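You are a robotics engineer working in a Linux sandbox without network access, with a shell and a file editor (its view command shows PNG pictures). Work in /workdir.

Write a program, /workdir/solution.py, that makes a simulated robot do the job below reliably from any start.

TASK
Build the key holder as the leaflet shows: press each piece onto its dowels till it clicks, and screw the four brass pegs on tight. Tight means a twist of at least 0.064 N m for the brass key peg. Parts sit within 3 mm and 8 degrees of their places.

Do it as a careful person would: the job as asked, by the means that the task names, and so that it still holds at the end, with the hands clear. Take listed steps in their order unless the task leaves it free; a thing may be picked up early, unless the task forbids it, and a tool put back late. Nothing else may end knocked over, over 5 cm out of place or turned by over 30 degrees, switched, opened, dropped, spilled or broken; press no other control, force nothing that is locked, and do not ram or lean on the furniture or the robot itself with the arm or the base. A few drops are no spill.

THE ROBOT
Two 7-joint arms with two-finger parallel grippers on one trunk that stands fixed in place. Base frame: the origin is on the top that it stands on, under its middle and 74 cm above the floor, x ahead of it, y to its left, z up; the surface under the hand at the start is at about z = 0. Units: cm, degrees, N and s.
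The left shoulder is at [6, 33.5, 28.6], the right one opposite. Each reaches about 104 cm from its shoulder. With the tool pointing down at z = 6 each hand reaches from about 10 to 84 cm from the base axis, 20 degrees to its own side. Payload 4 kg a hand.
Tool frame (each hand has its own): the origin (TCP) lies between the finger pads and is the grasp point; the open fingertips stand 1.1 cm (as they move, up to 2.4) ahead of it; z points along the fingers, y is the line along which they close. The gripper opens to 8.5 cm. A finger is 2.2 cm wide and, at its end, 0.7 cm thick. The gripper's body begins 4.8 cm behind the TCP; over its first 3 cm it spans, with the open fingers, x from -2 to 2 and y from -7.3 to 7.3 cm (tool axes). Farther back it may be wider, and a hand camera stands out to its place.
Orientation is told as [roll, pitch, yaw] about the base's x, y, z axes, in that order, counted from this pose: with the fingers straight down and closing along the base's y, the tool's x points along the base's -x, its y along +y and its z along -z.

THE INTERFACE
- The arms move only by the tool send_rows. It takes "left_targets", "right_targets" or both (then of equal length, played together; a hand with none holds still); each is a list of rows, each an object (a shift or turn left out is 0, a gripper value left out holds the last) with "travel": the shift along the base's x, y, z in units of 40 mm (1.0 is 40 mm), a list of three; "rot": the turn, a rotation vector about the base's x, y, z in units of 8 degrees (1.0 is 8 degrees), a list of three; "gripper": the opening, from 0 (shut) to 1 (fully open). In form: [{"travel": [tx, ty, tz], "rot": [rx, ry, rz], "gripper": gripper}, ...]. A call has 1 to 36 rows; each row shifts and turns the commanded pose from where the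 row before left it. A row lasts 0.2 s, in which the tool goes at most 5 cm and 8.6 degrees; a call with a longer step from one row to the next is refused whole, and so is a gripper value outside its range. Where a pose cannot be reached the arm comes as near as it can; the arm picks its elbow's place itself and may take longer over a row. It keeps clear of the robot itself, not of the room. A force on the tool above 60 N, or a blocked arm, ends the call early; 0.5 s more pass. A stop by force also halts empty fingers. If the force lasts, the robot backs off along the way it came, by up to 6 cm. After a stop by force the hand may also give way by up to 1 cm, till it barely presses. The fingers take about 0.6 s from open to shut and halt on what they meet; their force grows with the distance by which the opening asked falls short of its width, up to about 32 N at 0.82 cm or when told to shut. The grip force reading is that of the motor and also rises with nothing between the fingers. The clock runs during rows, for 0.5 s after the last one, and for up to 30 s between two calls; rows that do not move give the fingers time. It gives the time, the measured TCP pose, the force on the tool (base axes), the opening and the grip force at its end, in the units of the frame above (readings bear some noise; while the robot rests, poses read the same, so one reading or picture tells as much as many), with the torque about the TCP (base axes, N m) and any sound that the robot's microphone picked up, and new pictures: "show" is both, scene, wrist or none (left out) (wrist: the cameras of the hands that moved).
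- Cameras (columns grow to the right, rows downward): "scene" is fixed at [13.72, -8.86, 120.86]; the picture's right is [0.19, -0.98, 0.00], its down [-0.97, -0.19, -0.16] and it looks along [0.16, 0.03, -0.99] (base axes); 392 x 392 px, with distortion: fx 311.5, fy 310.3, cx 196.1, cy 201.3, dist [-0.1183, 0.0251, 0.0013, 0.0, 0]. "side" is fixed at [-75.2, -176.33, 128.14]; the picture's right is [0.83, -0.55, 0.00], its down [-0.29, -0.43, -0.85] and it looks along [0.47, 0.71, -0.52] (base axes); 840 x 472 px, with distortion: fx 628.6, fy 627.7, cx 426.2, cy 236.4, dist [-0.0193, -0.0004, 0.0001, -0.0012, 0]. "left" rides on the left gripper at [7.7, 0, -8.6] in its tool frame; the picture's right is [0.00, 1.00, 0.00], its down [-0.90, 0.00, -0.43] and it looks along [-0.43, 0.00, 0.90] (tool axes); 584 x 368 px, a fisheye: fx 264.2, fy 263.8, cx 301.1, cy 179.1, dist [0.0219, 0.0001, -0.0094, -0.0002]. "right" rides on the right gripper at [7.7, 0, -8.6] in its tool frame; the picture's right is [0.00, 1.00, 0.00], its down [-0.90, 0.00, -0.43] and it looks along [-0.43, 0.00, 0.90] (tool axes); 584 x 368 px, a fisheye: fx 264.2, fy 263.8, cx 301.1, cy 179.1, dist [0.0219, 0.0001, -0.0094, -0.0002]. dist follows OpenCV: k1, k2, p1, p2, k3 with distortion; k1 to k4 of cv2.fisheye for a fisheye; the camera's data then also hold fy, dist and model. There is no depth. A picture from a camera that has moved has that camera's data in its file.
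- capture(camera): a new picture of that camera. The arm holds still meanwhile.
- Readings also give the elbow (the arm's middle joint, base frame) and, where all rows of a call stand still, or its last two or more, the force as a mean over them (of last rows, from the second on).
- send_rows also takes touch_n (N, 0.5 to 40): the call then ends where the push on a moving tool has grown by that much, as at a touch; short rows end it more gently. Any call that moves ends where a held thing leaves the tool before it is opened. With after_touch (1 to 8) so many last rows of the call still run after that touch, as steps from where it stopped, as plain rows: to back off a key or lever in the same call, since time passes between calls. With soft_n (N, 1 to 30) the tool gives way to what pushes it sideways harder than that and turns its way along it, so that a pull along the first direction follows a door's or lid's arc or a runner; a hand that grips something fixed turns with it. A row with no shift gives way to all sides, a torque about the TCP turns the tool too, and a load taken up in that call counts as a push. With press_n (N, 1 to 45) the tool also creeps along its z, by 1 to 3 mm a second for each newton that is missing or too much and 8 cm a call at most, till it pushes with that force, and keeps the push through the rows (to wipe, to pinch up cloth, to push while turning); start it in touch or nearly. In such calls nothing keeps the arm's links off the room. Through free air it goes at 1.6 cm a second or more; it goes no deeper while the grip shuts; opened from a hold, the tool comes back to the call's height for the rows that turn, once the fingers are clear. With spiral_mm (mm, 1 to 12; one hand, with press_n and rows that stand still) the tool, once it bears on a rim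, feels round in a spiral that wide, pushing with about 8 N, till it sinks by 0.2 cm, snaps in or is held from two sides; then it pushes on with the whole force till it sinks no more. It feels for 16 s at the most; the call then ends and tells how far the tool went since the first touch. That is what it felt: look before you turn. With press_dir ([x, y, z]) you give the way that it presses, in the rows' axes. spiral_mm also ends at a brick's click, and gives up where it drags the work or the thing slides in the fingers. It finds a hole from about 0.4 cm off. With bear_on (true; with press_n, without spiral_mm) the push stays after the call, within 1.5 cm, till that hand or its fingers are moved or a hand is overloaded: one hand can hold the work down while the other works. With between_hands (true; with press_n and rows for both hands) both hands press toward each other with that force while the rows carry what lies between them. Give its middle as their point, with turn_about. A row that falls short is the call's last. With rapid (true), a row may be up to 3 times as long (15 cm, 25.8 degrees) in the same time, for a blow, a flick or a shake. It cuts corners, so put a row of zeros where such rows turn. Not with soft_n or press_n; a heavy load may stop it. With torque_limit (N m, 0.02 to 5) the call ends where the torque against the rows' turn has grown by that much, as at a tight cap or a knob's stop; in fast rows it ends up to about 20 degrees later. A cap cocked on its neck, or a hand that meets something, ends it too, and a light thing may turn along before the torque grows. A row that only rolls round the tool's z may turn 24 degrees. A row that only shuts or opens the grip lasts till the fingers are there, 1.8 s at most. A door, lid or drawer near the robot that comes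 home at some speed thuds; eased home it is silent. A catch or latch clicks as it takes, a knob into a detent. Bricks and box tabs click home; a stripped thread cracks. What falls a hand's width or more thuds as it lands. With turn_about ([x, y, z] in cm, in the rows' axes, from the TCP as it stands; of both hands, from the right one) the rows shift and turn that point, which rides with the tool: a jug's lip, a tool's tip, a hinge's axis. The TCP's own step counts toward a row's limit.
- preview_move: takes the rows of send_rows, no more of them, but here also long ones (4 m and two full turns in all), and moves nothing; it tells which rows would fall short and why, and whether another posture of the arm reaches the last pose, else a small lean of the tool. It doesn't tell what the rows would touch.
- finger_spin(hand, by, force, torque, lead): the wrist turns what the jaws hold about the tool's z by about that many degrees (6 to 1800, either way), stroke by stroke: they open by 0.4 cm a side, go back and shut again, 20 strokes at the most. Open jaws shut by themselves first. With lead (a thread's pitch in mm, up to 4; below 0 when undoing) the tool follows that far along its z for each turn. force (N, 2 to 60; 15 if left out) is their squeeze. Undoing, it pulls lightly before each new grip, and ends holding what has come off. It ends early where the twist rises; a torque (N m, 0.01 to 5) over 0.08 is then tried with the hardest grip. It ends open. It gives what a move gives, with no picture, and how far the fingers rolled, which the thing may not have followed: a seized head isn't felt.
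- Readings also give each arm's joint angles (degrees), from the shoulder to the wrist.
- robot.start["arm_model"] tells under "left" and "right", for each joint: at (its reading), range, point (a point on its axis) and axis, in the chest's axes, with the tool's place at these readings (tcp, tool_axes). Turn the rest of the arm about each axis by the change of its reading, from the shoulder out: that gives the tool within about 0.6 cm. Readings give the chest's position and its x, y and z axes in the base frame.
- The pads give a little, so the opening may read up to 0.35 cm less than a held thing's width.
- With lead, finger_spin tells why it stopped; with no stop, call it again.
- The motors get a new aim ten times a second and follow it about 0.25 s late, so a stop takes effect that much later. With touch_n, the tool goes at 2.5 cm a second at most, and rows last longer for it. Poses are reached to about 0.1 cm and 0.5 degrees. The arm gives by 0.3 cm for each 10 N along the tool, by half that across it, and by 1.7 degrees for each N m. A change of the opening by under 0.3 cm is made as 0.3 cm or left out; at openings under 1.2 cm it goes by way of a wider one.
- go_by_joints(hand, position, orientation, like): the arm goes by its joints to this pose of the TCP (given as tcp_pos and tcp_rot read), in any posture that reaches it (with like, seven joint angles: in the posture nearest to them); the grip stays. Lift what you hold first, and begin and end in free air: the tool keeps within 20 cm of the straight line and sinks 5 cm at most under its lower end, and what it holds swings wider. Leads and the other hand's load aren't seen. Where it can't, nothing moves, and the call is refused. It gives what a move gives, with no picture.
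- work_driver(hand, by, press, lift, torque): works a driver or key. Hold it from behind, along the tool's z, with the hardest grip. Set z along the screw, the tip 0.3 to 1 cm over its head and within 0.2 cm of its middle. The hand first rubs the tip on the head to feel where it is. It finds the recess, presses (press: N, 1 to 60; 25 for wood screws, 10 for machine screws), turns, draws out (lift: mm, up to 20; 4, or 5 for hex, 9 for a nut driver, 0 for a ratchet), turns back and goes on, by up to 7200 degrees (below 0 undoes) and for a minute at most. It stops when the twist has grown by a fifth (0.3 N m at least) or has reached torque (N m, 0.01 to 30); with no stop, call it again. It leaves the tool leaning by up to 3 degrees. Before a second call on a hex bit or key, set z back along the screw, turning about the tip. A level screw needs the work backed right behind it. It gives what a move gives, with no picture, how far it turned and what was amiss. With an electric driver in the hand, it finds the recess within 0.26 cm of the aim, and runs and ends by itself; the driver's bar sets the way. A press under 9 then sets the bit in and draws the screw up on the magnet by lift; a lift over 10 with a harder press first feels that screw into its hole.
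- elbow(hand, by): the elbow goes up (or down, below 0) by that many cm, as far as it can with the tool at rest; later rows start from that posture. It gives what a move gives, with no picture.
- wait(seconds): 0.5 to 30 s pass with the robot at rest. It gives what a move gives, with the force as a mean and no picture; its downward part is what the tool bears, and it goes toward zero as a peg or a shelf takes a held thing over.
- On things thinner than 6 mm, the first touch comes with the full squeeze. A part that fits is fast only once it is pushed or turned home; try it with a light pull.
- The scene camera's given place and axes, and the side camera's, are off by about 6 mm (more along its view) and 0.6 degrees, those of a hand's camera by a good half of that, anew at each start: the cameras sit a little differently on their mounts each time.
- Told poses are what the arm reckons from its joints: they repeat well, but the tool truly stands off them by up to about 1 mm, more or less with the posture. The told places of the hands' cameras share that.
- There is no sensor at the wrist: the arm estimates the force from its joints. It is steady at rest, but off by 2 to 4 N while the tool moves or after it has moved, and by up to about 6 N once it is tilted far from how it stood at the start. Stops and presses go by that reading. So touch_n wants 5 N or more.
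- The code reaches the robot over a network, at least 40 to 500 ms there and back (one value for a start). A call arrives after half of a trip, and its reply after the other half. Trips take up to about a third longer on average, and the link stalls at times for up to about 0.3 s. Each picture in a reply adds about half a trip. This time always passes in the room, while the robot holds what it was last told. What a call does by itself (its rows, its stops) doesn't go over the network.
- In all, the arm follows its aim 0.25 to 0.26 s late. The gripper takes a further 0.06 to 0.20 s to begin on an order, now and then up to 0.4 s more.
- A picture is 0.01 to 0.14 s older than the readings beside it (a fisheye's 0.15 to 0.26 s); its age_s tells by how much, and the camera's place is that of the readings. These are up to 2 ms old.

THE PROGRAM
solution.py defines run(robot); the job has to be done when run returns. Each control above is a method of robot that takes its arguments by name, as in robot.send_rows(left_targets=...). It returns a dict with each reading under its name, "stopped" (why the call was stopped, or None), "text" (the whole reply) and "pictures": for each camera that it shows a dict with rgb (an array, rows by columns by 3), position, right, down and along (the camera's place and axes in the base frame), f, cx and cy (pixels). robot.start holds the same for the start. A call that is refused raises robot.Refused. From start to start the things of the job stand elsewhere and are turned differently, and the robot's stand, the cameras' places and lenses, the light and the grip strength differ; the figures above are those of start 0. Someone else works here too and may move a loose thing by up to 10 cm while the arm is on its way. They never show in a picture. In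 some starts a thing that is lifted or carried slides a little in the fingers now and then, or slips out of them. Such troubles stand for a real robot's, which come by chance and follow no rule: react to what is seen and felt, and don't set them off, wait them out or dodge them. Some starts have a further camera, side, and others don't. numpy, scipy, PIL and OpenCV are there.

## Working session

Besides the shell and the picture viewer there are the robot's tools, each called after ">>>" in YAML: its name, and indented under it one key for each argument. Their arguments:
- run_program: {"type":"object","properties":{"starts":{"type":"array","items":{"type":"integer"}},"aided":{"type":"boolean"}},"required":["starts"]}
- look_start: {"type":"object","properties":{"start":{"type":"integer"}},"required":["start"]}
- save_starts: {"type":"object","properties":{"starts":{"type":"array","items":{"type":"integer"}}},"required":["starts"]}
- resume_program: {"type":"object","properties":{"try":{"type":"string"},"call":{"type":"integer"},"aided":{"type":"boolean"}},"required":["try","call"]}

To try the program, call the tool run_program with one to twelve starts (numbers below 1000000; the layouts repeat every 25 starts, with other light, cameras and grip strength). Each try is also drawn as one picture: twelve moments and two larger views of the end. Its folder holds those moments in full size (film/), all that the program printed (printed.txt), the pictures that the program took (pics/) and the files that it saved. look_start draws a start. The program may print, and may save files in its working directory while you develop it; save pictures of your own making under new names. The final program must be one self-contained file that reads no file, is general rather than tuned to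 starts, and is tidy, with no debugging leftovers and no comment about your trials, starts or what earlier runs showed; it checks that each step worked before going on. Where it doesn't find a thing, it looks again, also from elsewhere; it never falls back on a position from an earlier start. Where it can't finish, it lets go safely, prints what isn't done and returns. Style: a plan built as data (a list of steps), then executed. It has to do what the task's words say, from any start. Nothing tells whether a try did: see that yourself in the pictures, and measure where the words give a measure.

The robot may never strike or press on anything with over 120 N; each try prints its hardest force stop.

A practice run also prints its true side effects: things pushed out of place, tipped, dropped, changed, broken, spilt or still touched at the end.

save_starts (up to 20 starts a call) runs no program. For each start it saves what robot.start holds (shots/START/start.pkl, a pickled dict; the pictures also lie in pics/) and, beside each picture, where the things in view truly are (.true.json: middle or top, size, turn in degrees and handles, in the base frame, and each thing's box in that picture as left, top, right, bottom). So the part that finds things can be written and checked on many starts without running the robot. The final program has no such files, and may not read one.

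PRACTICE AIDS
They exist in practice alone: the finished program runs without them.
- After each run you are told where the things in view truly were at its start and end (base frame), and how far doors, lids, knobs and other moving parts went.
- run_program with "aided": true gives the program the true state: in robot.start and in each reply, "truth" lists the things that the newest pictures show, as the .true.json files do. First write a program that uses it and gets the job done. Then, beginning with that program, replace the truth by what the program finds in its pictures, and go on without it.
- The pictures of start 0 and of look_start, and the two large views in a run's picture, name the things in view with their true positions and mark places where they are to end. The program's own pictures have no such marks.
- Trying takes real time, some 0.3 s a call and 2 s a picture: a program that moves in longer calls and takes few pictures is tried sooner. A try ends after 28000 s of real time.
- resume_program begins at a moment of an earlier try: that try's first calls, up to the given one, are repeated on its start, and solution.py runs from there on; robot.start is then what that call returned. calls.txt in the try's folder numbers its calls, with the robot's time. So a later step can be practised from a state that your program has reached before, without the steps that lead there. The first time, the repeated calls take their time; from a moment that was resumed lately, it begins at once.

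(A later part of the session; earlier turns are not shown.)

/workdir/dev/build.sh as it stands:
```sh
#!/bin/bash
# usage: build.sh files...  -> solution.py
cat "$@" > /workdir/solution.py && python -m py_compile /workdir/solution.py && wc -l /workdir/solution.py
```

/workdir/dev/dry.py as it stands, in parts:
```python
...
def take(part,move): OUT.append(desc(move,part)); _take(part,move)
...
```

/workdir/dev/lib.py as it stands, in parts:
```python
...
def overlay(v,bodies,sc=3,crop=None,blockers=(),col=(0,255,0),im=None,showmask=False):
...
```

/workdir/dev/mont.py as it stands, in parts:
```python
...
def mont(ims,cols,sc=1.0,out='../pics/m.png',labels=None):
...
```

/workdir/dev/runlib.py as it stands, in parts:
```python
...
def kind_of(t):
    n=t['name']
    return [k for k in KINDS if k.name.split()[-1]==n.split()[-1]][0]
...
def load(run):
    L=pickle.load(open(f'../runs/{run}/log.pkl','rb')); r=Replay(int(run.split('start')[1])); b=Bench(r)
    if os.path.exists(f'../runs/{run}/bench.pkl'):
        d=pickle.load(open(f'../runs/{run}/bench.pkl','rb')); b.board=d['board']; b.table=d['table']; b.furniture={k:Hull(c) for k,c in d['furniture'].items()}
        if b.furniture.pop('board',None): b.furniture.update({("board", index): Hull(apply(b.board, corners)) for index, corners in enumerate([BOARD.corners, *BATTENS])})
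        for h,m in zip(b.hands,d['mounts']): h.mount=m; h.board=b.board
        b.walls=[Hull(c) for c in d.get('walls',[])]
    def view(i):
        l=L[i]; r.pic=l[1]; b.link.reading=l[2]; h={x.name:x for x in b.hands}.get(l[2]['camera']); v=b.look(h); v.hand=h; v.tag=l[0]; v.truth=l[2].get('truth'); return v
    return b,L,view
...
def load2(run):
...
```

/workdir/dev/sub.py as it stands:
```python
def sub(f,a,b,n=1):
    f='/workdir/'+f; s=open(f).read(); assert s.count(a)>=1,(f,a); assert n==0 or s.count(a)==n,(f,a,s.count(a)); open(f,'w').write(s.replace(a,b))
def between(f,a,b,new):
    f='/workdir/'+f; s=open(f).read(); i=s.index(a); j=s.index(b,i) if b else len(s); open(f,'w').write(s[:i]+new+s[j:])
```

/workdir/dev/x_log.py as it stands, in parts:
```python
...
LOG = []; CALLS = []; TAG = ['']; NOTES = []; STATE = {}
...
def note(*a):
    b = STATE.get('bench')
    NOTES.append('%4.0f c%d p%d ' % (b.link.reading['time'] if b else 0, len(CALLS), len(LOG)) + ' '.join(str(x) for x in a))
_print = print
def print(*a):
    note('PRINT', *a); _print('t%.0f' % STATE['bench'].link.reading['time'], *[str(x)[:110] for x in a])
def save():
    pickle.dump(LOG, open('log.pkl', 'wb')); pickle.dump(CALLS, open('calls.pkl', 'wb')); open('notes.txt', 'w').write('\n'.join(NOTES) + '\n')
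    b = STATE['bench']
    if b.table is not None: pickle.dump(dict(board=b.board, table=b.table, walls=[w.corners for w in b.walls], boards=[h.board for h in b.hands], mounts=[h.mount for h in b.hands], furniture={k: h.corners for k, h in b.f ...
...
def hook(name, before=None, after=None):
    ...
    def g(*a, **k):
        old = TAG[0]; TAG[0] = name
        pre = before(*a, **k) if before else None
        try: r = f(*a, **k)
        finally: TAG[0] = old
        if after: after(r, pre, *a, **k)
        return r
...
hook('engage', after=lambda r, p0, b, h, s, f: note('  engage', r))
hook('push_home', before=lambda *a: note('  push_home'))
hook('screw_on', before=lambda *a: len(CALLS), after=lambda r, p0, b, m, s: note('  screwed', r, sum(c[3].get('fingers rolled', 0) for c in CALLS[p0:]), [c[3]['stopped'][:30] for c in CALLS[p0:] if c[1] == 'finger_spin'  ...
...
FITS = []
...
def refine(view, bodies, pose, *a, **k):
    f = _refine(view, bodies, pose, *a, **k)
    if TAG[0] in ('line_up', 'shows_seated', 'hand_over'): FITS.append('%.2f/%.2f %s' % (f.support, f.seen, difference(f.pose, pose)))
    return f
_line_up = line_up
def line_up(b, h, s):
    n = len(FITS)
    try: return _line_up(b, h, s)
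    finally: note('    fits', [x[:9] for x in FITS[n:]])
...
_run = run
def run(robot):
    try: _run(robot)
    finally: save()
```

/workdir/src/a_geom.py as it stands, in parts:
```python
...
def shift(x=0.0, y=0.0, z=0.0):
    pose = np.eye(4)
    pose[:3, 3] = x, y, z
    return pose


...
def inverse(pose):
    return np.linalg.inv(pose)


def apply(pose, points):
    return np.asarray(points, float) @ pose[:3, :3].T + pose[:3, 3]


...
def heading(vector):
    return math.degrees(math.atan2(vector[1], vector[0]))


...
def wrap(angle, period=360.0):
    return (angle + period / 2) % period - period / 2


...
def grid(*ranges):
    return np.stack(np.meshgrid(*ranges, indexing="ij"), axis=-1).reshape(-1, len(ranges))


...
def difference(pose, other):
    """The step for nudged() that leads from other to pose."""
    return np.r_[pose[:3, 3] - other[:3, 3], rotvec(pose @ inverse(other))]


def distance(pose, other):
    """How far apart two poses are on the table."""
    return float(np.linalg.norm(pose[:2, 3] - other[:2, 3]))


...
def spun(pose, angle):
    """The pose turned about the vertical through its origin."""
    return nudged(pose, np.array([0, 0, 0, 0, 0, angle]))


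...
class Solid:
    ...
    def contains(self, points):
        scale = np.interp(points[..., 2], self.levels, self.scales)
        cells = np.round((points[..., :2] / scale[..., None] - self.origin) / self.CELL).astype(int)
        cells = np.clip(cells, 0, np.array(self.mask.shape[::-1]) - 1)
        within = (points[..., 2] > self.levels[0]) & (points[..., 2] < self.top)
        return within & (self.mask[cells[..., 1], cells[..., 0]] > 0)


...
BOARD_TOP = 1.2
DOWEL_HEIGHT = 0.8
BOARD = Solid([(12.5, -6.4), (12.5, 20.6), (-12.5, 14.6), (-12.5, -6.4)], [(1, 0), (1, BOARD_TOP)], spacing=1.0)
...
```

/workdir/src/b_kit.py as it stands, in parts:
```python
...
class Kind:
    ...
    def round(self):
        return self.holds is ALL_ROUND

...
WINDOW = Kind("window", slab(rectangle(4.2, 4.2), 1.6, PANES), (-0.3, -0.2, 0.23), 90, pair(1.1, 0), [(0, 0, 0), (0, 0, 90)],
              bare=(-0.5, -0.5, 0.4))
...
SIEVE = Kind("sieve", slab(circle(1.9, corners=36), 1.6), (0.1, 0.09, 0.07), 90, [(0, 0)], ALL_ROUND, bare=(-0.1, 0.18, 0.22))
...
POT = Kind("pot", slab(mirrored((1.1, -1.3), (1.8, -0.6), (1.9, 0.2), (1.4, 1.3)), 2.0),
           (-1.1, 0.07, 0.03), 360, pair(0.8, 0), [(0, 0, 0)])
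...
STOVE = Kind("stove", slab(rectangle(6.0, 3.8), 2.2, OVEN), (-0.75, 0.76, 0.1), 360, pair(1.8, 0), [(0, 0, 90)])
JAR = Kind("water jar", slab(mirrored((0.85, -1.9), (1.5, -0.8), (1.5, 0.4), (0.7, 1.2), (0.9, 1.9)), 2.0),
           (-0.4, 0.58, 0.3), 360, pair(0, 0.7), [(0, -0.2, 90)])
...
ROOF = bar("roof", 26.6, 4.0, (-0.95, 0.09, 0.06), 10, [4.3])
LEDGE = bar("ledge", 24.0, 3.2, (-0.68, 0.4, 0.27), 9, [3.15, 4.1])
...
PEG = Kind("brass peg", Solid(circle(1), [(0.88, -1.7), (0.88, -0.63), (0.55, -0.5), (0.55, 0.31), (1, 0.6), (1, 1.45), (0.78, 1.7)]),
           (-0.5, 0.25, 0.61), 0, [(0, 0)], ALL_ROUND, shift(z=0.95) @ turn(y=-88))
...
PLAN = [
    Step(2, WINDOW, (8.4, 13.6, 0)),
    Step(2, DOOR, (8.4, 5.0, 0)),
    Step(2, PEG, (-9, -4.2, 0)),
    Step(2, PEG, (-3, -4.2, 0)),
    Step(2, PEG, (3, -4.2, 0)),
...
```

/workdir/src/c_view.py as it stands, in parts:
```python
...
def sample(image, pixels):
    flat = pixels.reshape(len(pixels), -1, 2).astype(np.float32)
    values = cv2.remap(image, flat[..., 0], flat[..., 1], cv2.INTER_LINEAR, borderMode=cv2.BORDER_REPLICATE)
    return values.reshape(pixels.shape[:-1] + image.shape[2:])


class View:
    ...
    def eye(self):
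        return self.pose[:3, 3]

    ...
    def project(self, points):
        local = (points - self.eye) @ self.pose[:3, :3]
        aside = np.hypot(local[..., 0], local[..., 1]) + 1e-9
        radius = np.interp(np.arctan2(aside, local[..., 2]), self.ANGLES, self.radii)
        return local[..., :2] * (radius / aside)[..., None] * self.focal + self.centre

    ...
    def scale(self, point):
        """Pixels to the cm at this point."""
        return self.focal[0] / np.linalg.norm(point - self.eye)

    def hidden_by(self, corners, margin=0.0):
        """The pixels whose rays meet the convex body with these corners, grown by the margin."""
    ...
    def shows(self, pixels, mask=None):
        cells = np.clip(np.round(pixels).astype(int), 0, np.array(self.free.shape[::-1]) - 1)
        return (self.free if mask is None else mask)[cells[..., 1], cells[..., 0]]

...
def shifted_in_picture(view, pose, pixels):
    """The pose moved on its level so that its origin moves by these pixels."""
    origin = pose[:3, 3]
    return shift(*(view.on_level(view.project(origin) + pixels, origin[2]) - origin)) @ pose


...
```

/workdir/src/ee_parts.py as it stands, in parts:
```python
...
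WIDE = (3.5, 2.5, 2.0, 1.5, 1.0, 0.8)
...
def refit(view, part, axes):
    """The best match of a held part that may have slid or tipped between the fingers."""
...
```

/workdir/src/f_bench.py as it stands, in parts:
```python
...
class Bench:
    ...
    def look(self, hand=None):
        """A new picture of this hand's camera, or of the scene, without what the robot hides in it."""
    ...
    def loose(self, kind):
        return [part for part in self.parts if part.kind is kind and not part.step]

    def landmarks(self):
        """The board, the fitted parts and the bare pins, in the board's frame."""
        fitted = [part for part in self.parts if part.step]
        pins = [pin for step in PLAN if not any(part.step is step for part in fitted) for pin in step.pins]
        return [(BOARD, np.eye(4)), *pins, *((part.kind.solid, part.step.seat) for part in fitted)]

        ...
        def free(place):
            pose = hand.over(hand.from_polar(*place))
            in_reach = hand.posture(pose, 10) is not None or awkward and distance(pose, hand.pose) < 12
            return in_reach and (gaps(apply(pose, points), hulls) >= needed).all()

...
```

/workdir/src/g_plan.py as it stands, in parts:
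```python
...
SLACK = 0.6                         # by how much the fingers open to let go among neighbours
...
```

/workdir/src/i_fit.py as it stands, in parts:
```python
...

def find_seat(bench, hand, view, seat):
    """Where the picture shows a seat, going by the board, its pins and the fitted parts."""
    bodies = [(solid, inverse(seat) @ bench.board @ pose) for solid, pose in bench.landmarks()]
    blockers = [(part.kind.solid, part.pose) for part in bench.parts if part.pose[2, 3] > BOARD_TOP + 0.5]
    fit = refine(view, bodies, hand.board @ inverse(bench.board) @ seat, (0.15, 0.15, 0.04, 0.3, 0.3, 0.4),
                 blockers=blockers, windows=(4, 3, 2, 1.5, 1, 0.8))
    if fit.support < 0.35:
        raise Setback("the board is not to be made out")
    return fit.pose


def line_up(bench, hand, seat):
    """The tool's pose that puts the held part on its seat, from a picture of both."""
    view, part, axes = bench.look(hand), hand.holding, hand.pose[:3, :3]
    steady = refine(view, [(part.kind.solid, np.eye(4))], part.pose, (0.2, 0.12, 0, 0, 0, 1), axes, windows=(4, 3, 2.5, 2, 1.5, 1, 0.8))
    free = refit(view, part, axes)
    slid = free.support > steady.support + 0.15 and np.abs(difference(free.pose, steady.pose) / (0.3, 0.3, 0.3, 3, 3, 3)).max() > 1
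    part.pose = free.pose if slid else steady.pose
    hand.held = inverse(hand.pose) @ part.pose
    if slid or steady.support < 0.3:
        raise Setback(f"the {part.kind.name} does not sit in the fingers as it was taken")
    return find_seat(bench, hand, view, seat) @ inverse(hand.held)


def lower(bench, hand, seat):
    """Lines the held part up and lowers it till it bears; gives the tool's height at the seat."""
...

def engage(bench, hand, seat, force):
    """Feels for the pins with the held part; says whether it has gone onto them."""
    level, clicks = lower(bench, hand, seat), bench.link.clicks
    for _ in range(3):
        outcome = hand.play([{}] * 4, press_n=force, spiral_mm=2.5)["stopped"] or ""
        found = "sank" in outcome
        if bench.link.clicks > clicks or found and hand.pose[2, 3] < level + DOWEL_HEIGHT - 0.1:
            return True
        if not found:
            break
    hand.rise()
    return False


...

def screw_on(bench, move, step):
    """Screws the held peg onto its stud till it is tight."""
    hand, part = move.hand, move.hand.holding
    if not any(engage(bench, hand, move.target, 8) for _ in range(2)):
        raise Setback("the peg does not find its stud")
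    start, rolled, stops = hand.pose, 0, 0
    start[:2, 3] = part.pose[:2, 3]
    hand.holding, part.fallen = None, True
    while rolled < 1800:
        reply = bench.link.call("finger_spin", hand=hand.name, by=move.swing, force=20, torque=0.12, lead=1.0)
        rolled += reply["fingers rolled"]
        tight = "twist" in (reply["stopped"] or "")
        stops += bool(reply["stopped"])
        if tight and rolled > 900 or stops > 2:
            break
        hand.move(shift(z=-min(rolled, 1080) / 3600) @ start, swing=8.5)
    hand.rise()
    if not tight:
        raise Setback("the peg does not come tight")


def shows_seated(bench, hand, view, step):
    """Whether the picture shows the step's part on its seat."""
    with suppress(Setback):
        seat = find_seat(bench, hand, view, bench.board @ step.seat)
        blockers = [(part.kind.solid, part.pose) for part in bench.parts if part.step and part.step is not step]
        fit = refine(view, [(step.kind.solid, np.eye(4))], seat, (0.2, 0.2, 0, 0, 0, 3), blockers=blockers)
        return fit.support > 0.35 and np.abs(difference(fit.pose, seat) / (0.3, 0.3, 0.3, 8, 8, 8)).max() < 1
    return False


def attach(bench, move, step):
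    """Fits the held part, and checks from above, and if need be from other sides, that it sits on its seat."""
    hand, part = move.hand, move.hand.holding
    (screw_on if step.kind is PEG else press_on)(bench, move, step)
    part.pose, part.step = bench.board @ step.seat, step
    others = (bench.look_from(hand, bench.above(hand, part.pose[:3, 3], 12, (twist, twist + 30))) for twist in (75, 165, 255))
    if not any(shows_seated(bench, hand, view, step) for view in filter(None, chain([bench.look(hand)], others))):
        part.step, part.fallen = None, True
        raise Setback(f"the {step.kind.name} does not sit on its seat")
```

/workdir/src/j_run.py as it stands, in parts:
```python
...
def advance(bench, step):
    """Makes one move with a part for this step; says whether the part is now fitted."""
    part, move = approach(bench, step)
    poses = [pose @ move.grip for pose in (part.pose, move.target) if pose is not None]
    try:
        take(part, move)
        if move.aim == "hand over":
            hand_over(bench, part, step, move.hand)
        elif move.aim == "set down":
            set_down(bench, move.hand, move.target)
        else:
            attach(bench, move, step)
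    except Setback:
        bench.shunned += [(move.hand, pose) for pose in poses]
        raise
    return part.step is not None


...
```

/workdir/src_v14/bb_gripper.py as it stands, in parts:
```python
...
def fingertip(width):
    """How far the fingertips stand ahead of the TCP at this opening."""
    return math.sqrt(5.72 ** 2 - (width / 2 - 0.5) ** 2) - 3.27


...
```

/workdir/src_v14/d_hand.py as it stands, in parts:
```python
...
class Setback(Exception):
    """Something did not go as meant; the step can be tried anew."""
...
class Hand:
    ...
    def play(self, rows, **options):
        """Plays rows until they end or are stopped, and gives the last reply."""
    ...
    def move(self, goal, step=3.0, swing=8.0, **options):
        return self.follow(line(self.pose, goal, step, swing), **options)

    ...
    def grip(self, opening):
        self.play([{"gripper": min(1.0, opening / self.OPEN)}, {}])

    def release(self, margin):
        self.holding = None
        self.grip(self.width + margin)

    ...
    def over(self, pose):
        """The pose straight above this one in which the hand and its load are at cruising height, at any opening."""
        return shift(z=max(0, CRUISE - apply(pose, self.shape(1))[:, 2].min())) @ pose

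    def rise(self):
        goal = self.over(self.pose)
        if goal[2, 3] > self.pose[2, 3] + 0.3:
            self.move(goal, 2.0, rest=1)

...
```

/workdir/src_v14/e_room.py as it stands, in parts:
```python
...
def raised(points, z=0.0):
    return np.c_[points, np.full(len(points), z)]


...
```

```bash
cd /workdir; cat > /tmp/ed5.py <<'EOF'
import sys; sys.path.insert(0,'/workdir/dev')
from sub import *
between('src/i_fit.py','def find_seat(','def line_up(','''def find_seat(bench, hand, view, seat, slack=(0.15, 0.15, 0.04, 0.3, 0.3, 0.4)):
    """Where the picture shows a seat, going by the board, its pins and the fitted parts."""
    bodies = [(solid, inverse(seat) @ bench.board @ pose) for solid, pose in bench.landmarks()]
    blockers = [(part.kind.solid, part.pose) for part in bench.parts if part.pose[2, 3] > BOARD_TOP + 0.5]
    return refine(view, bodies, hand.board @ inverse(bench.board) @ seat, slack, blockers=blockers, windows=(4, 3, 2, 1.5, 1, 0.8))


''')
sub('src/i_fit.py','''    return find_seat(bench, hand, view, seat) @ inverse(hand.held)
''','''    found = find_seat(bench, hand, view, seat)
    if found.support < 0.35:
        raise Setback("the board is not to be made out")
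    return found.pose @ inverse(hand.held)
''')
between('src/i_fit.py','def engage(','def screw_on(','''def comes_off(bench, hand):
    """Pulls lightly at the held part. The board lies loose in its frame: if it comes along, it is put back."""
    pose, part = hand.pose, hand.holding
    before = find_seat(bench, hand, bench.look(hand), part.pose).support
    if not hand.move(shift(z=0.7) @ pose, 0.2, touch_n=10, rest=2)["stopped"]:
        if find_seat(bench, hand, bench.look(hand), shift(z=-0.7) @ part.pose, (0.06, 0.06, 0.02, 0.1, 0.1, 0.2)).support > 0.75 * before:
            return True
    hand.move(pose, 0.2, touch_n=8)
    return False


def engage(bench, hand, seat, force):
    """Feels for the pins with the held part; says whether it has gone onto them."""
    level, clicks = lower(bench, hand, seat), bench.link.clicks

    def on_pins():
        return bench.link.clicks > clicks or hand.pose[2, 3] < level + DOWEL_HEIGHT - 0.25

    for _ in range(3):
        outcome = hand.play([{}] * 4, press_n=force, **({} if on_pins() else {"spiral_mm": 2.5}))["stopped"]
        if on_pins():
            return True
        if "sank" not in (outcome or ""):
            break
    if not comes_off(bench, hand):
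        return True
    hand.rise()
    return False


def push_home(bench, hand, step):
    """Presses on the part's top with the shut fingers, till it clicks."""
    clicks = bench.link.clicks
    hand.grip(0)
    for (x, y), force in [((0, 0), 32), *((hole, 44) for hole in step.kind.holes)]:
        pose = hand.pose
        pose[:3, 3] = apply(hand.board @ step.seat, (x, y, step.kind.height / 2 + fingertip(0)))
        hand.move(hand.over(pose))
        hand.move(shift(z=1.4) @ pose, 1.0, touch_n=8)
        hand.move(shift(z=-0.3) @ pose, 0.2, touch_n=6)
        hand.play([{}] * 8, press_n=force)
        hand.rise()
        if bench.link.clicks > clicks:
            return


def press_on(bench, move, step):
    """Presses the held piece onto its dowels till it clicks. If no click is heard, a light pull tells whether it is fast."""
    hand, part, clicks = move.hand, move.hand.holding, bench.link.clicks
    if not any(engage(bench, hand, seat, 14) for seat in (move.target, spun(move.target, -move.swing))):
        part.fallen = True
        raise Setback(f"the {step.kind.name} does not find its dowels")
    if bench.link.clicks == clicks:
        hand.play([{}] * 6, press_n=20)
    part.pose[2, 3] = move.target[2, 3]
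    hand.release(SLACK)
    hand.rise()
    if bench.link.clicks == clicks:
        push_home(bench, hand, step)
    if bench.link.clicks == clicks:
        part.fallen = True
        take(part, replace(move, opening=move.width + SLACK))
        if comes_off(bench, hand):
            raise Setback(f"the {step.kind.name} does not click home")
        hand.release(SLACK)
        hand.rise()


''')
between('src/i_fit.py','def shows_seated(','def attach(','''def shows_seated(bench, hand, view, step):
    """Whether the picture shows the step's part on its seat."""
    seat = find_seat(bench, hand, view, bench.board @ step.seat).pose
    blockers = [(part.kind.solid, part.pose) for part in bench.parts if part.step and part.step is not step]
    fit = refine(view, [(step.kind.solid, np.eye(4))], seat, (0.2, 0.2, 0, 0, 0, 3), blockers=blockers)
    return fit.support > 0.35 and np.abs(difference(fit.pose, seat) / (0.3, 0.3, 0.3, 8, 8, 8)).max() < 1


''')
sub('src/j_run.py','''        if move.aim == "hand over":
''','''        if distance(part.pose, bench.board @ step.seat) < 0.7 and part.upright and not comes_off(bench, move.hand):
            print(f"The {step.kind.name} is fast on its seat already.")
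            part.pose, part.step = bench.board @ step.seat, step
            move.hand.release(SLACK)
        elif move.aim == "hand over":
''')
sub('dev/x_log.py',"hook('push_home',","hook('comes_off', after=lambda r, p0, *a: note('  comes_off', r, FITS[-2:]))\nhook('push_home',")
sub('dev/x_log.py',"'shows_seated', 'hand_over')","'shows_seated', 'hand_over', 'comes_off')")
EOF
python /tmp/ed5.py; cd dev; cat > t58.py <<'EOF'
# how well does find_seat tell a board that has come up by dz?
from runlib import *
for run in sys.argv[1].split(','):
    b,L,view=load2(run)
    d=pickle.load(open(f'../runs/{run}/bench.pkl','rb'))
    for i,l in enumerate(L):
        if l[0]=='line_up' and l[2]['time']<470:
            v=view(i); h=v.hand; h.board=d['boards'][b.hands.index(h)]; seat=shift(z=-1.2)@h.holding.pose
            f0=find_seat(b,h,v,seat); out=[]
            for dz in (0,.4,.7):
                hb=h.board; h.board=shift(z=-dz)@hb
                f=find_seat(b,h,v,seat,(0.15,0.15,0.5,2,2,0.4)); g=find_seat(b,h,v,seat,(0.06, 0.06, 0.02, 0.1, 0.1, 0.2))
                h.board=hb; out.append('dz %.2f s%.2f tight %.2f'%(f.pose[2,3]-seat[2,3],f.support,g.support))
            print(run[-1],i,h.holding.kind.name[:5],'%.2f'%f0.support,out)
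EOF
python t58.py 015_start4,015_start1,013_start4
```

```text
4 22 windo 0.85 ['dz 0.03 s0.86 tight 0.81', 'dz -0.14 s0.86 tight 0.70', 'dz -0.27 s0.80 tight 0.36']
4 25 door 0.87 ['dz 0.07 s0.87 tight 0.86', 'dz 0.07 s0.87 tight 0.59', 'dz -0.28 s0.49 tight 0.21']
4 29 brass 0.81 ['dz -0.13 s0.92 tight 0.80', 'dz -0.18 s0.83 tight 0.75', 'dz -1.12 s0.48 tight 0.44']
4 33 brass 0.76 ['dz -0.05 s0.77 tight 0.68', 'dz -0.05 s0.76 tight 0.67', 'dz -0.11 s0.64 tight 0.47']
1 21 windo 0.76 ['dz -0.13 s0.86 tight 0.75', 'dz -0.13 s0.85 tight 0.41', 'dz -0.22 s0.77 tight 0.30']
1 26 door 0.86 ['dz 0.05 s0.86 tight 0.86', 'dz 0.05 s0.86 tight 0.46', 'dz -0.32 s0.46 tight 0.18']
1 30 brass 0.88 ['dz -0.06 s0.90 tight 0.84', 'dz -0.10 s0.89 tight 0.85', 'dz -1.18 s0.73 tight 0.71']
1 31 brass 0.90 ['dz -0.13 s0.91 tight 0.88', 'dz -0.15 s0.92 tight 0.85', 'dz -1.16 s0.76 tight 0.78']Traceback (most recent call last):
  File "/workdir/dev/t58.py", line 8, in <module>
    v=view(i); h=v.hand; h.board=d['boards'][b.hands.index(h)]; seat=shift(z=-1.2)@h.holding.pose
                                 ~^^^^^^^^^^
KeyError: 'boards'
```

```bash
cd /workdir; cat > /tmp/ed6.py <<'EOF'
import sys; sys.path.insert(0,'/workdir/dev')
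from sub import *
between('src/i_fit.py','def comes_off(','def engage(','''def comes_off(bench, hand):
    """Pulls lightly at the held part. The board lies loose in its frame: if it comes along, it is put back."""
    pose, part, before = hand.pose, hand.holding, bench.look(hand)
    before.free &= ~before.hidden_by(part.corners, 0.7)
    points = raised(part.pose[:2, 3] + grid(*[np.arange(-7, 7, 0.1)] * 2), BOARD_TOP - 0.01)
    points = points[BOARD.contains(apply(inverse(bench.board), points)) & before.shows(before.project(points))]
    if not hand.move(shift(z=0.7) @ pose, 0.2, touch_n=10, rest=2)["stopped"]:
        after = bench.look(hand)
        points = points[after.shows(after.project(points))][None]
        stayed, followed = (np.abs(sample(after.image, view.project(points)) - sample(before.image, before.project(points))).mean()
                            for view in (after, before))
        if stayed < followed:
            return True
    hand.move(pose, 0.2, touch_n=8)
    return False


''')
sub('src/i_fit.py','def find_seat(bench, hand, view, seat, slack=(0.15, 0.15, 0.04, 0.3, 0.3, 0.4)):','def find_seat(bench, hand, view, seat):')
sub('src/i_fit.py','''    return refine(view, bodies, hand.board @ inverse(bench.board) @ seat, slack, blockers=blockers, windows=(4, 3, 2, 1.5, 1, 0.8))''','''    return refine(view, bodies, hand.board @ inverse(bench.board) @ seat, (0.15, 0.15, 0.04, 0.3, 0.3, 0.4),
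                  blockers=blockers, windows=(4, 3, 2, 1.5, 1, 0.8))''')
sub('dev/x_log.py',"note('  comes_off', r, FITS[-2:])","note('  comes_off', r)")
sub('dev/x_log.py',"'hand_over', 'comes_off')","'hand_over')")
sub('dev/x_log.py',"    note('PRINT', *a); _print(","    note('PRINT', *a); STATE['prints'] = STATE.get('prints', 0) + 1\n    if STATE['prints'] < 9 or a[0][:3] in ('Sto', 'Not') or 'built' in a[0]: _print(")
EOF
python /tmp/ed6.py; cat > dev/e_pull.py <<'EOF'


_lower2 = lower
def lower(bench, hand, seat):
    r = _lower2(bench, hand, seat)
    if hand.holding.kind in (WINDOW, POT, JAR):
        p = hand.pose; note('TEST loose', comes_off(bench, hand)); hand.move(p, 0.2, touch_n=6)
    return r
_engage2 = engage
def engage(bench, hand, seat, force):
    n = bench.link.clicks; r = _engage2(bench, hand, seat, force)
    if r and (hand.holding.kind is PEG and len(bench.loose(PEG)) in (4, 2) or hand.holding.kind in (SIEVE, LEDGE, STOVE) and bench.link.clicks > n):
        p = hand.pose; off = comes_off(bench, hand); note('TEST fast', off)
        if off: hand.move(p, 0.2, touch_n=6); hand.play([{}] * 4, press_n=8)
    return r
EOF
dev/build.sh src/[a-y]*.py dev/x_log.py dev/e_pull.py
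```

```text
2185 /workdir/solution.py
```

>>> run_program:
  starts: [4]
  aided: true

```text
start 4: the program ran to its end; ended at 1609 s after 762 calls; force stops 0; side effects: none; picture: runs/016_start4/film.png
truly, at the start (base frame, cm): miniature ledge middle [37.0, 25.0, 1.6], turned -17.0 degrees; miniature roof middle [35.5, -14.0, 2.0], turned -14.0 degrees; miniature shelf middle [21.5, 35.7, 0.7], turned -12.0 degrees; miniature stove middle [21.3, 48.9, 1.1], turned 8.0 degrees; miniature pot middle [43.7, 36.9, 1.0], turned -140.0 degrees; miniature mortar middle [57.9, 33.4, 1.1], turned -161.0 degrees; miniature pestle middle [57.1, 40.8, 0.9], turned -92.0 degrees; miniature door middle [36.4, 45.6, 0.8], turned 149.0 degrees; miniature window middle [23.5, -34.4, 0.8], turned -47.0 degrees; miniature water jar middle [19.9, -26.0, 1.0], turned -30.0 degrees; miniature cheese middle [46.5, -39.7, 0.9], turned 118.0 degrees; miniature sieve middle [40.9, -37.6, 0.8], turned 2.0 degrees; brass key peg middle [21.6, -47.4, 1.0], turned -39.0 degrees; brass key peg middle [33.8, -44.0, 1.0], turned -127.0 degrees; brass key peg middle [27.5, -24.6, 1.0], turned -90.0 degrees; brass key peg middle [51.0, -44.1, 1.0], turned 1.0 degrees
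truly, at the end (base frame, cm): miniature ledge middle [25.6, 5.9, 2.8], turned -90.0 degrees; miniature roof middle [42.4, 5.9, 3.2], turned 90.0 degrees; miniature shelf middle [34.8, 13.1, 2.5], turned -90.0 degrees; miniature stove middle [28.3, 13.7, 2.3], turned -90.0 degrees; miniature pot middle [31.6, 13.7, 2.2], turned -90.0 degrees; miniature mortar middle [28.6, 5.7, 2.3], turned -90.0 degrees; miniature pestle middle [33.8, 5.7, 2.1], turned -90.0 degrees; miniature door middle [30.5, -2.5, 2.0], turned 90.0 degrees; miniature window middle [39.1, -2.5, 2.0], turned 90.0 degrees; miniature water jar middle [37.5, 10.7, 2.2], turned -90.0 degrees; miniature cheese middle [36.9, 15.7, 2.1], turned 133.0 degrees; miniature sieve middle [39.4, 4.5, 2.0], turned 0.0 degrees; brass key peg middle [21.4, 2.9, 2.9], turned -170.0 degrees; brass key peg middle [21.4, 8.9, 2.9], turned -120.0 degrees; brass key peg middle [21.4, 14.9, 2.9], turned -103.0 degrees; brass key peg middle [21.3, -3.1, 2.9], turned -110.0 degrees
t37 Looking from elsewhere: the left hand finds no free way.
t687 Trying again, as the brass peg does not sit in the fingers as it was taken.
t1609 The key holder is built.
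```

```bash
cd /workdir/runs; cat > ../dev/n.sh <<'EOF'
#!/bin/bash
# n.sh RUN from to : compact notes
grep -v "fits \[\|HEARD snap\|  grip w\|  set down\|engage True" /workdir/runs/$1/notes.txt | awk -v a=$2 -v b=$3 '$1>=a && $1<=b' | sed 's/array(//g; s/  */ /g' | cut -c1-${4:-150}
EOF
chmod +x ../dev/n.sh; grep "TEST\|FLIP\|PREVIEW\|push_home\|holes\|screwed\|seated False" 016_start4/notes.txt | cut -c1-150; ../dev/n.sh 016_start4 660 700; grep "fits" 016_start4/notes.txt | awk '$1==687'; ../dev/n.sh 016_start4 1400 1530
```

```text
 186 c104 p24 TEST loose True
 318 c180 p33 TEST fast True
 431 c200 p33   screwed None 1047.0 ['the twist at the wrist rose to']
 604 c252 p37   screwed None 1048.0 ['the twist at the wrist rose to']
 745 c324 p46 TEST fast True
 866 c346 p46   screwed None 1092.0 ['the twist at the wrist rose to']
1073 c416 p51   screwed None 1048.0 ['the twist at the wrist rose to']
1112 c443 p56 TEST fast False
1178 c493 p64 TEST loose True
1226 c523 p67   push_home
1300 c571 p73 TEST fast False
1376 c628 p80 TEST fast False
1410 c644 p83   holes True
1424 c651 p84   holes False
1544 c727 p92 TEST loose True
 670 c282 p41 sight brass peg ('0.80', [ 0. , -0.15, 0. ]), '')
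 670 c282 p41 take brass peg fit right at [ 29.45 -51.22 1.7 ] r30 t182 l0 w2.00 -> [21.31 2.94 2.9 ] t112 c-1.0
 687 c290 p42 PRINT Trying again, as the brass peg does not sit in the fingers as it was taken.
 687 c290 p42     fits ['0.37/0.83', '0.77/0.80', '0.77/0.80', '0.77/0.81', '0.71/0.76', '0.52/0.81']
1410 c644 p83 holes True
1424 c651 p84 holes False
1458 c669 p85 sight shelf ('0.81', [ 0.28, -0.15, -0. ]), '')
1458 c669 p85 take shelf fit right at [ 41.77 -18.23 1.3 ] r38 t265 l0 w1.40 -> [34.73 13.13 2.5 ] t147 c-0.3
1477 c679 p86 line_up held [-0.24 0.03 0. -0. 0. -0.11] miss [ 0.28 -0.11 1.1 -0.7 -0.49 -0.13]
1485 c686 p86 lower h0.62 F [-1.2, 2.0, 0.9]
1488 c687 p86 press {'press_n': 14, 'spiral_mm': 2.5} went [-0.06 -0.04 0.73] -0.00 F [1.1, 3.1, 0.2] ): SANK
1490 c690 p87 seated True 0.71/1.00 [ 0.03 -0.02 -0. -0. 0. -0.17]
1496 c693 p88 sight water jar ('0.78', [ 0.07, 0.07, -0. ]), '')
1496 c693 p88 take water jar set down right at [ 19.94 -26.11 1. ] r16 t148 l22 w3.00 -> [ 38.49 -18.08 1. ] t176 c3.0
1518 c706 p89 sight water jar ('0.75', [ 0.08, -0.13, 0. ]), '')
1518 c706 p89 take water jar fit right at [ 38.57 -18.21 1. ] r36 t176 l0 w3.00 -> [37.42 10.72 2.2 ] t235 c-1.8
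1530 c714 p90 line_up held [-0.06 0.07 -0. -0. -0. 0.39] miss [ 0.15 -0.03 2.86 -0.43 0.35 -0.89]
```

View /workdir/runs/016_start4/film.png

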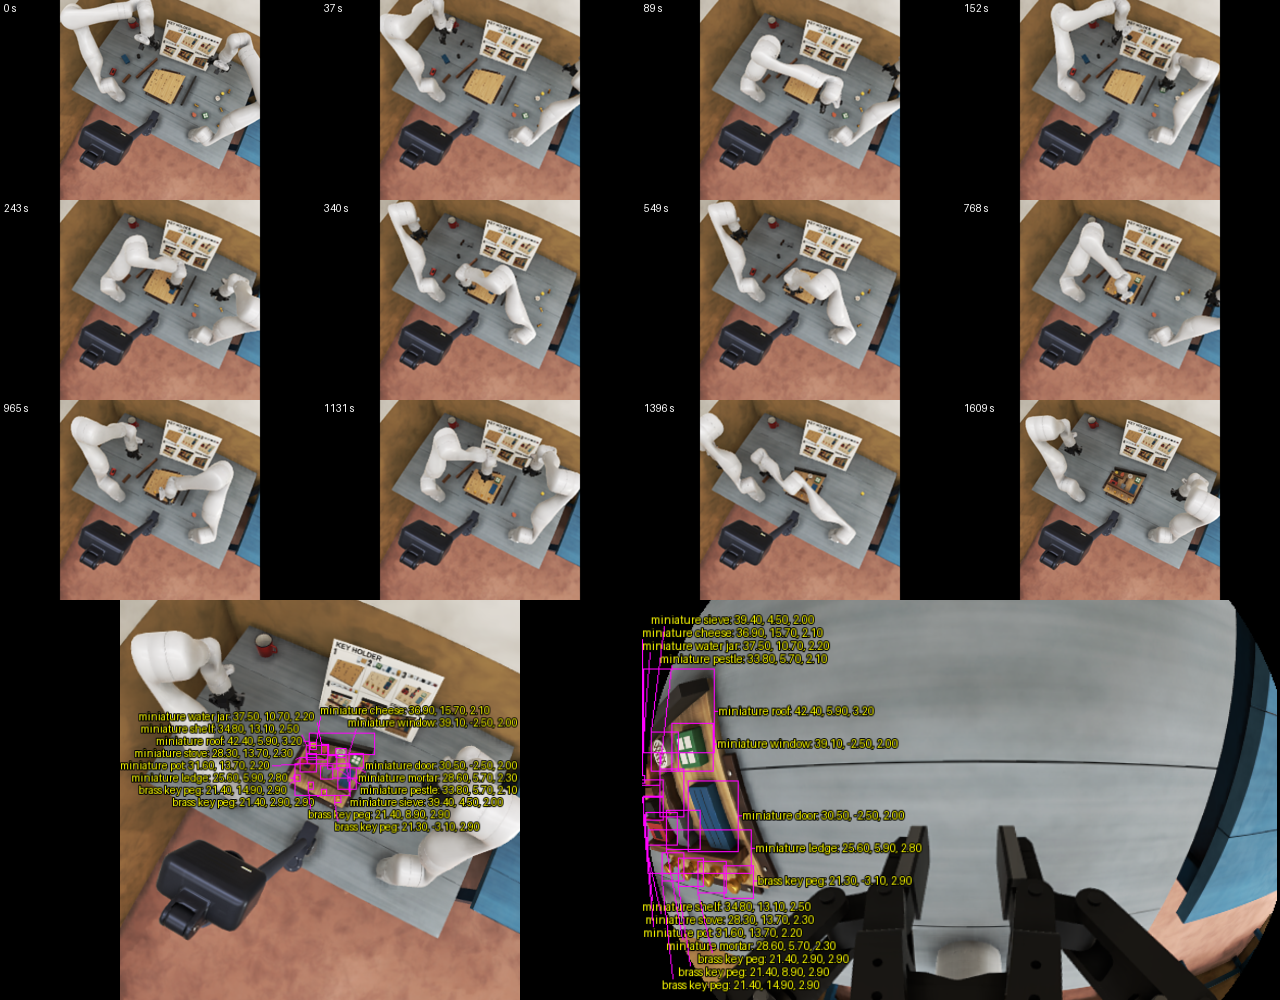

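```bash
cd /workdir/dev; cat > t59.py <<'EOF'
from runlib import *
run=sys.argv[1]; b,L,view=load2(run); ims=[]
for i in map(int,sys.argv[2:]):
    v=view(i); h=v.hand; p=h.holding; p.pose=h.pose@h.held; ax=h.pose[:3,:3]
    st=refine(v,[(p.kind.solid,np.eye(4))],p.pose,(0.2,0.12,0,0,0,1),ax,windows=(4,3,2.5,2,1.5,1,0.8)); fr=refit(v,p,ax)
    t=[t for t in v.truth or [] if kind_of(t) is p.kind]; t=min(t,key=lambda t:math.dist(t['centre'],p.pose[:3,3])) if t else None
    loc=lambda P:np.r_[ax.T@difference(P,p.pose)[:3],ax.T@difference(P,p.pose)[3:]].round(2)
    print(i,L[i][0],'steady %.2f'%st.support,loc(st.pose),'free %.2f'%fr.support,loc(fr.pose),'truth',t and ((ax.T@(np.array(t['centre'])-p.pose[:3,3])).round(2),t.get('tilt')))
    r=v.scale(p.pose[:3,3])*3.2
    ims+=[overlay(v,[(p.kind.solid,P)],sc=150/r,crop=(p.pose[:3,3],r)) for P in (p.pose,st.pose,fr.pose)]
mont(ims,6)
EOF
python t59.py 016_start4 41; grep -n "take brass peg fit right at \[ 29" -A2 ../runs/016_start4/notes.txt | cut -c1-120
```

```text
41 line_up steady 0.37 [ 0.04  0.04  0.    0.   -0.    0.01] free 0.77 [-0.31 -0.08  0.1  -0.06  0.76  0.24] truth (array([-0.18, -0.07,  0.01]), 1)
70: 670 c282 p41 take brass peg fit right at [ 29.45 -51.22   1.7 ] r30 t182 l0 w2.00 -> [21.31  2.94  2.9 ] t112 c-1.0
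71- 677 c285 p41   grip w1.98 F30
72- 687 c290 p42     fits ['0.37/0.83', '0.77/0.80', '0.77/0.80', '0.77/0.81', '0.71/0.76', '0.52/0.81']
```

View /workdir/pics/m.png

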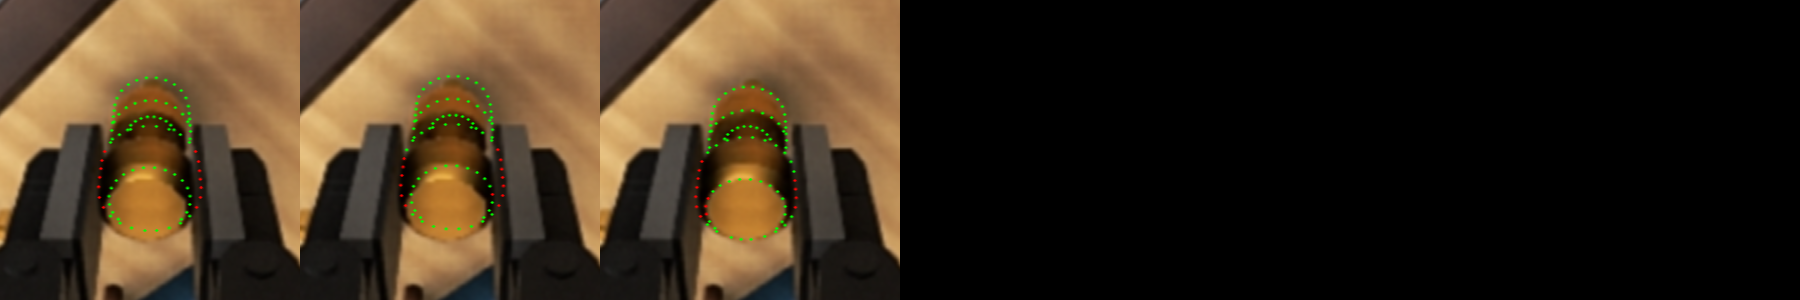

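```bash
cd /workdir; ls runs/016_start4 runs/016_start4/film | tr '\n' ' '; cat > /tmp/ed7.py <<'EOF'
import sys; sys.path.insert(0,'/workdir/dev')
from sub import *
between('src/i_fit.py','    steady = refine(view, [(part.kind.solid','    slid = free','''    free = refit(view, part, axes)
    starts = [part.pose, shifted_in_picture(view, part.pose, view.project(free.pose[:3, 3]) - view.project(part.pose[:3, 3]))]
    steady = max((refine(view, [(part.kind.solid, np.eye(4))], pose, (0.2, 0.12, 0, 0, 0, 1), axes, windows=WIDE) for pose in starts),
                 key=lambda fit: fit.support)
''')
sub('dev/x_log.py','''    try: _run(robot)
    finally: save()''','''    try:
        _run(robot)
        b = STATE['bench']; b.look(); T = LOG[-1][2].get('truth')
        if T:
            bad = []
            for s in PLAN:
                seat = b.board @ s.seat
                t = min([t for t in T if t['name'].split()[-1] == s.kind.name.split()[-1]], key=lambda t: math.dist(t['centre'], seat[:3, 3]), default=None)
                if t is None: bad.append(s.kind.name + ' unseen'); continue
                e = np.array(t['centre']) - seat[:3, 3]; yaw = wrap(t['yaw'] - heading(seat[:3, 0]) + 13.5 * (s.kind is ROOF), s.kind.period) if s.kind.period else 0
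                if np.abs(e / (0.3, 0.3, 0.06)).max() > 1 or abs(yaw) > 5 or t.get('tilt', 0) > 2: bad.append('%s %s %.0f' % (s.kind.name, e, yaw))
            note('CHECK', bad or 'all good'); _print('CHECK', bad[:4] or 'all good')
    finally: save()''')
EOF
python /tmp/ed7.py; dev/build.sh src/[a-y]*.py dev/x_log.py
```

```text
runs/016_start4: bench.pkl calls.pkl calls.txt film film.png log.pkl notes.txt pics printed.txt solution.py  runs/016_start4/film: 00_0s.png 01_37s.png 02_89s.png 03_152s.png 04_243s.png 05_340s.png 06_549s.png 07_768s.png 08_965s.png 09_1131s.png 10_1396s.png 11_1609s.png 2183 /workdir/solution.py
```

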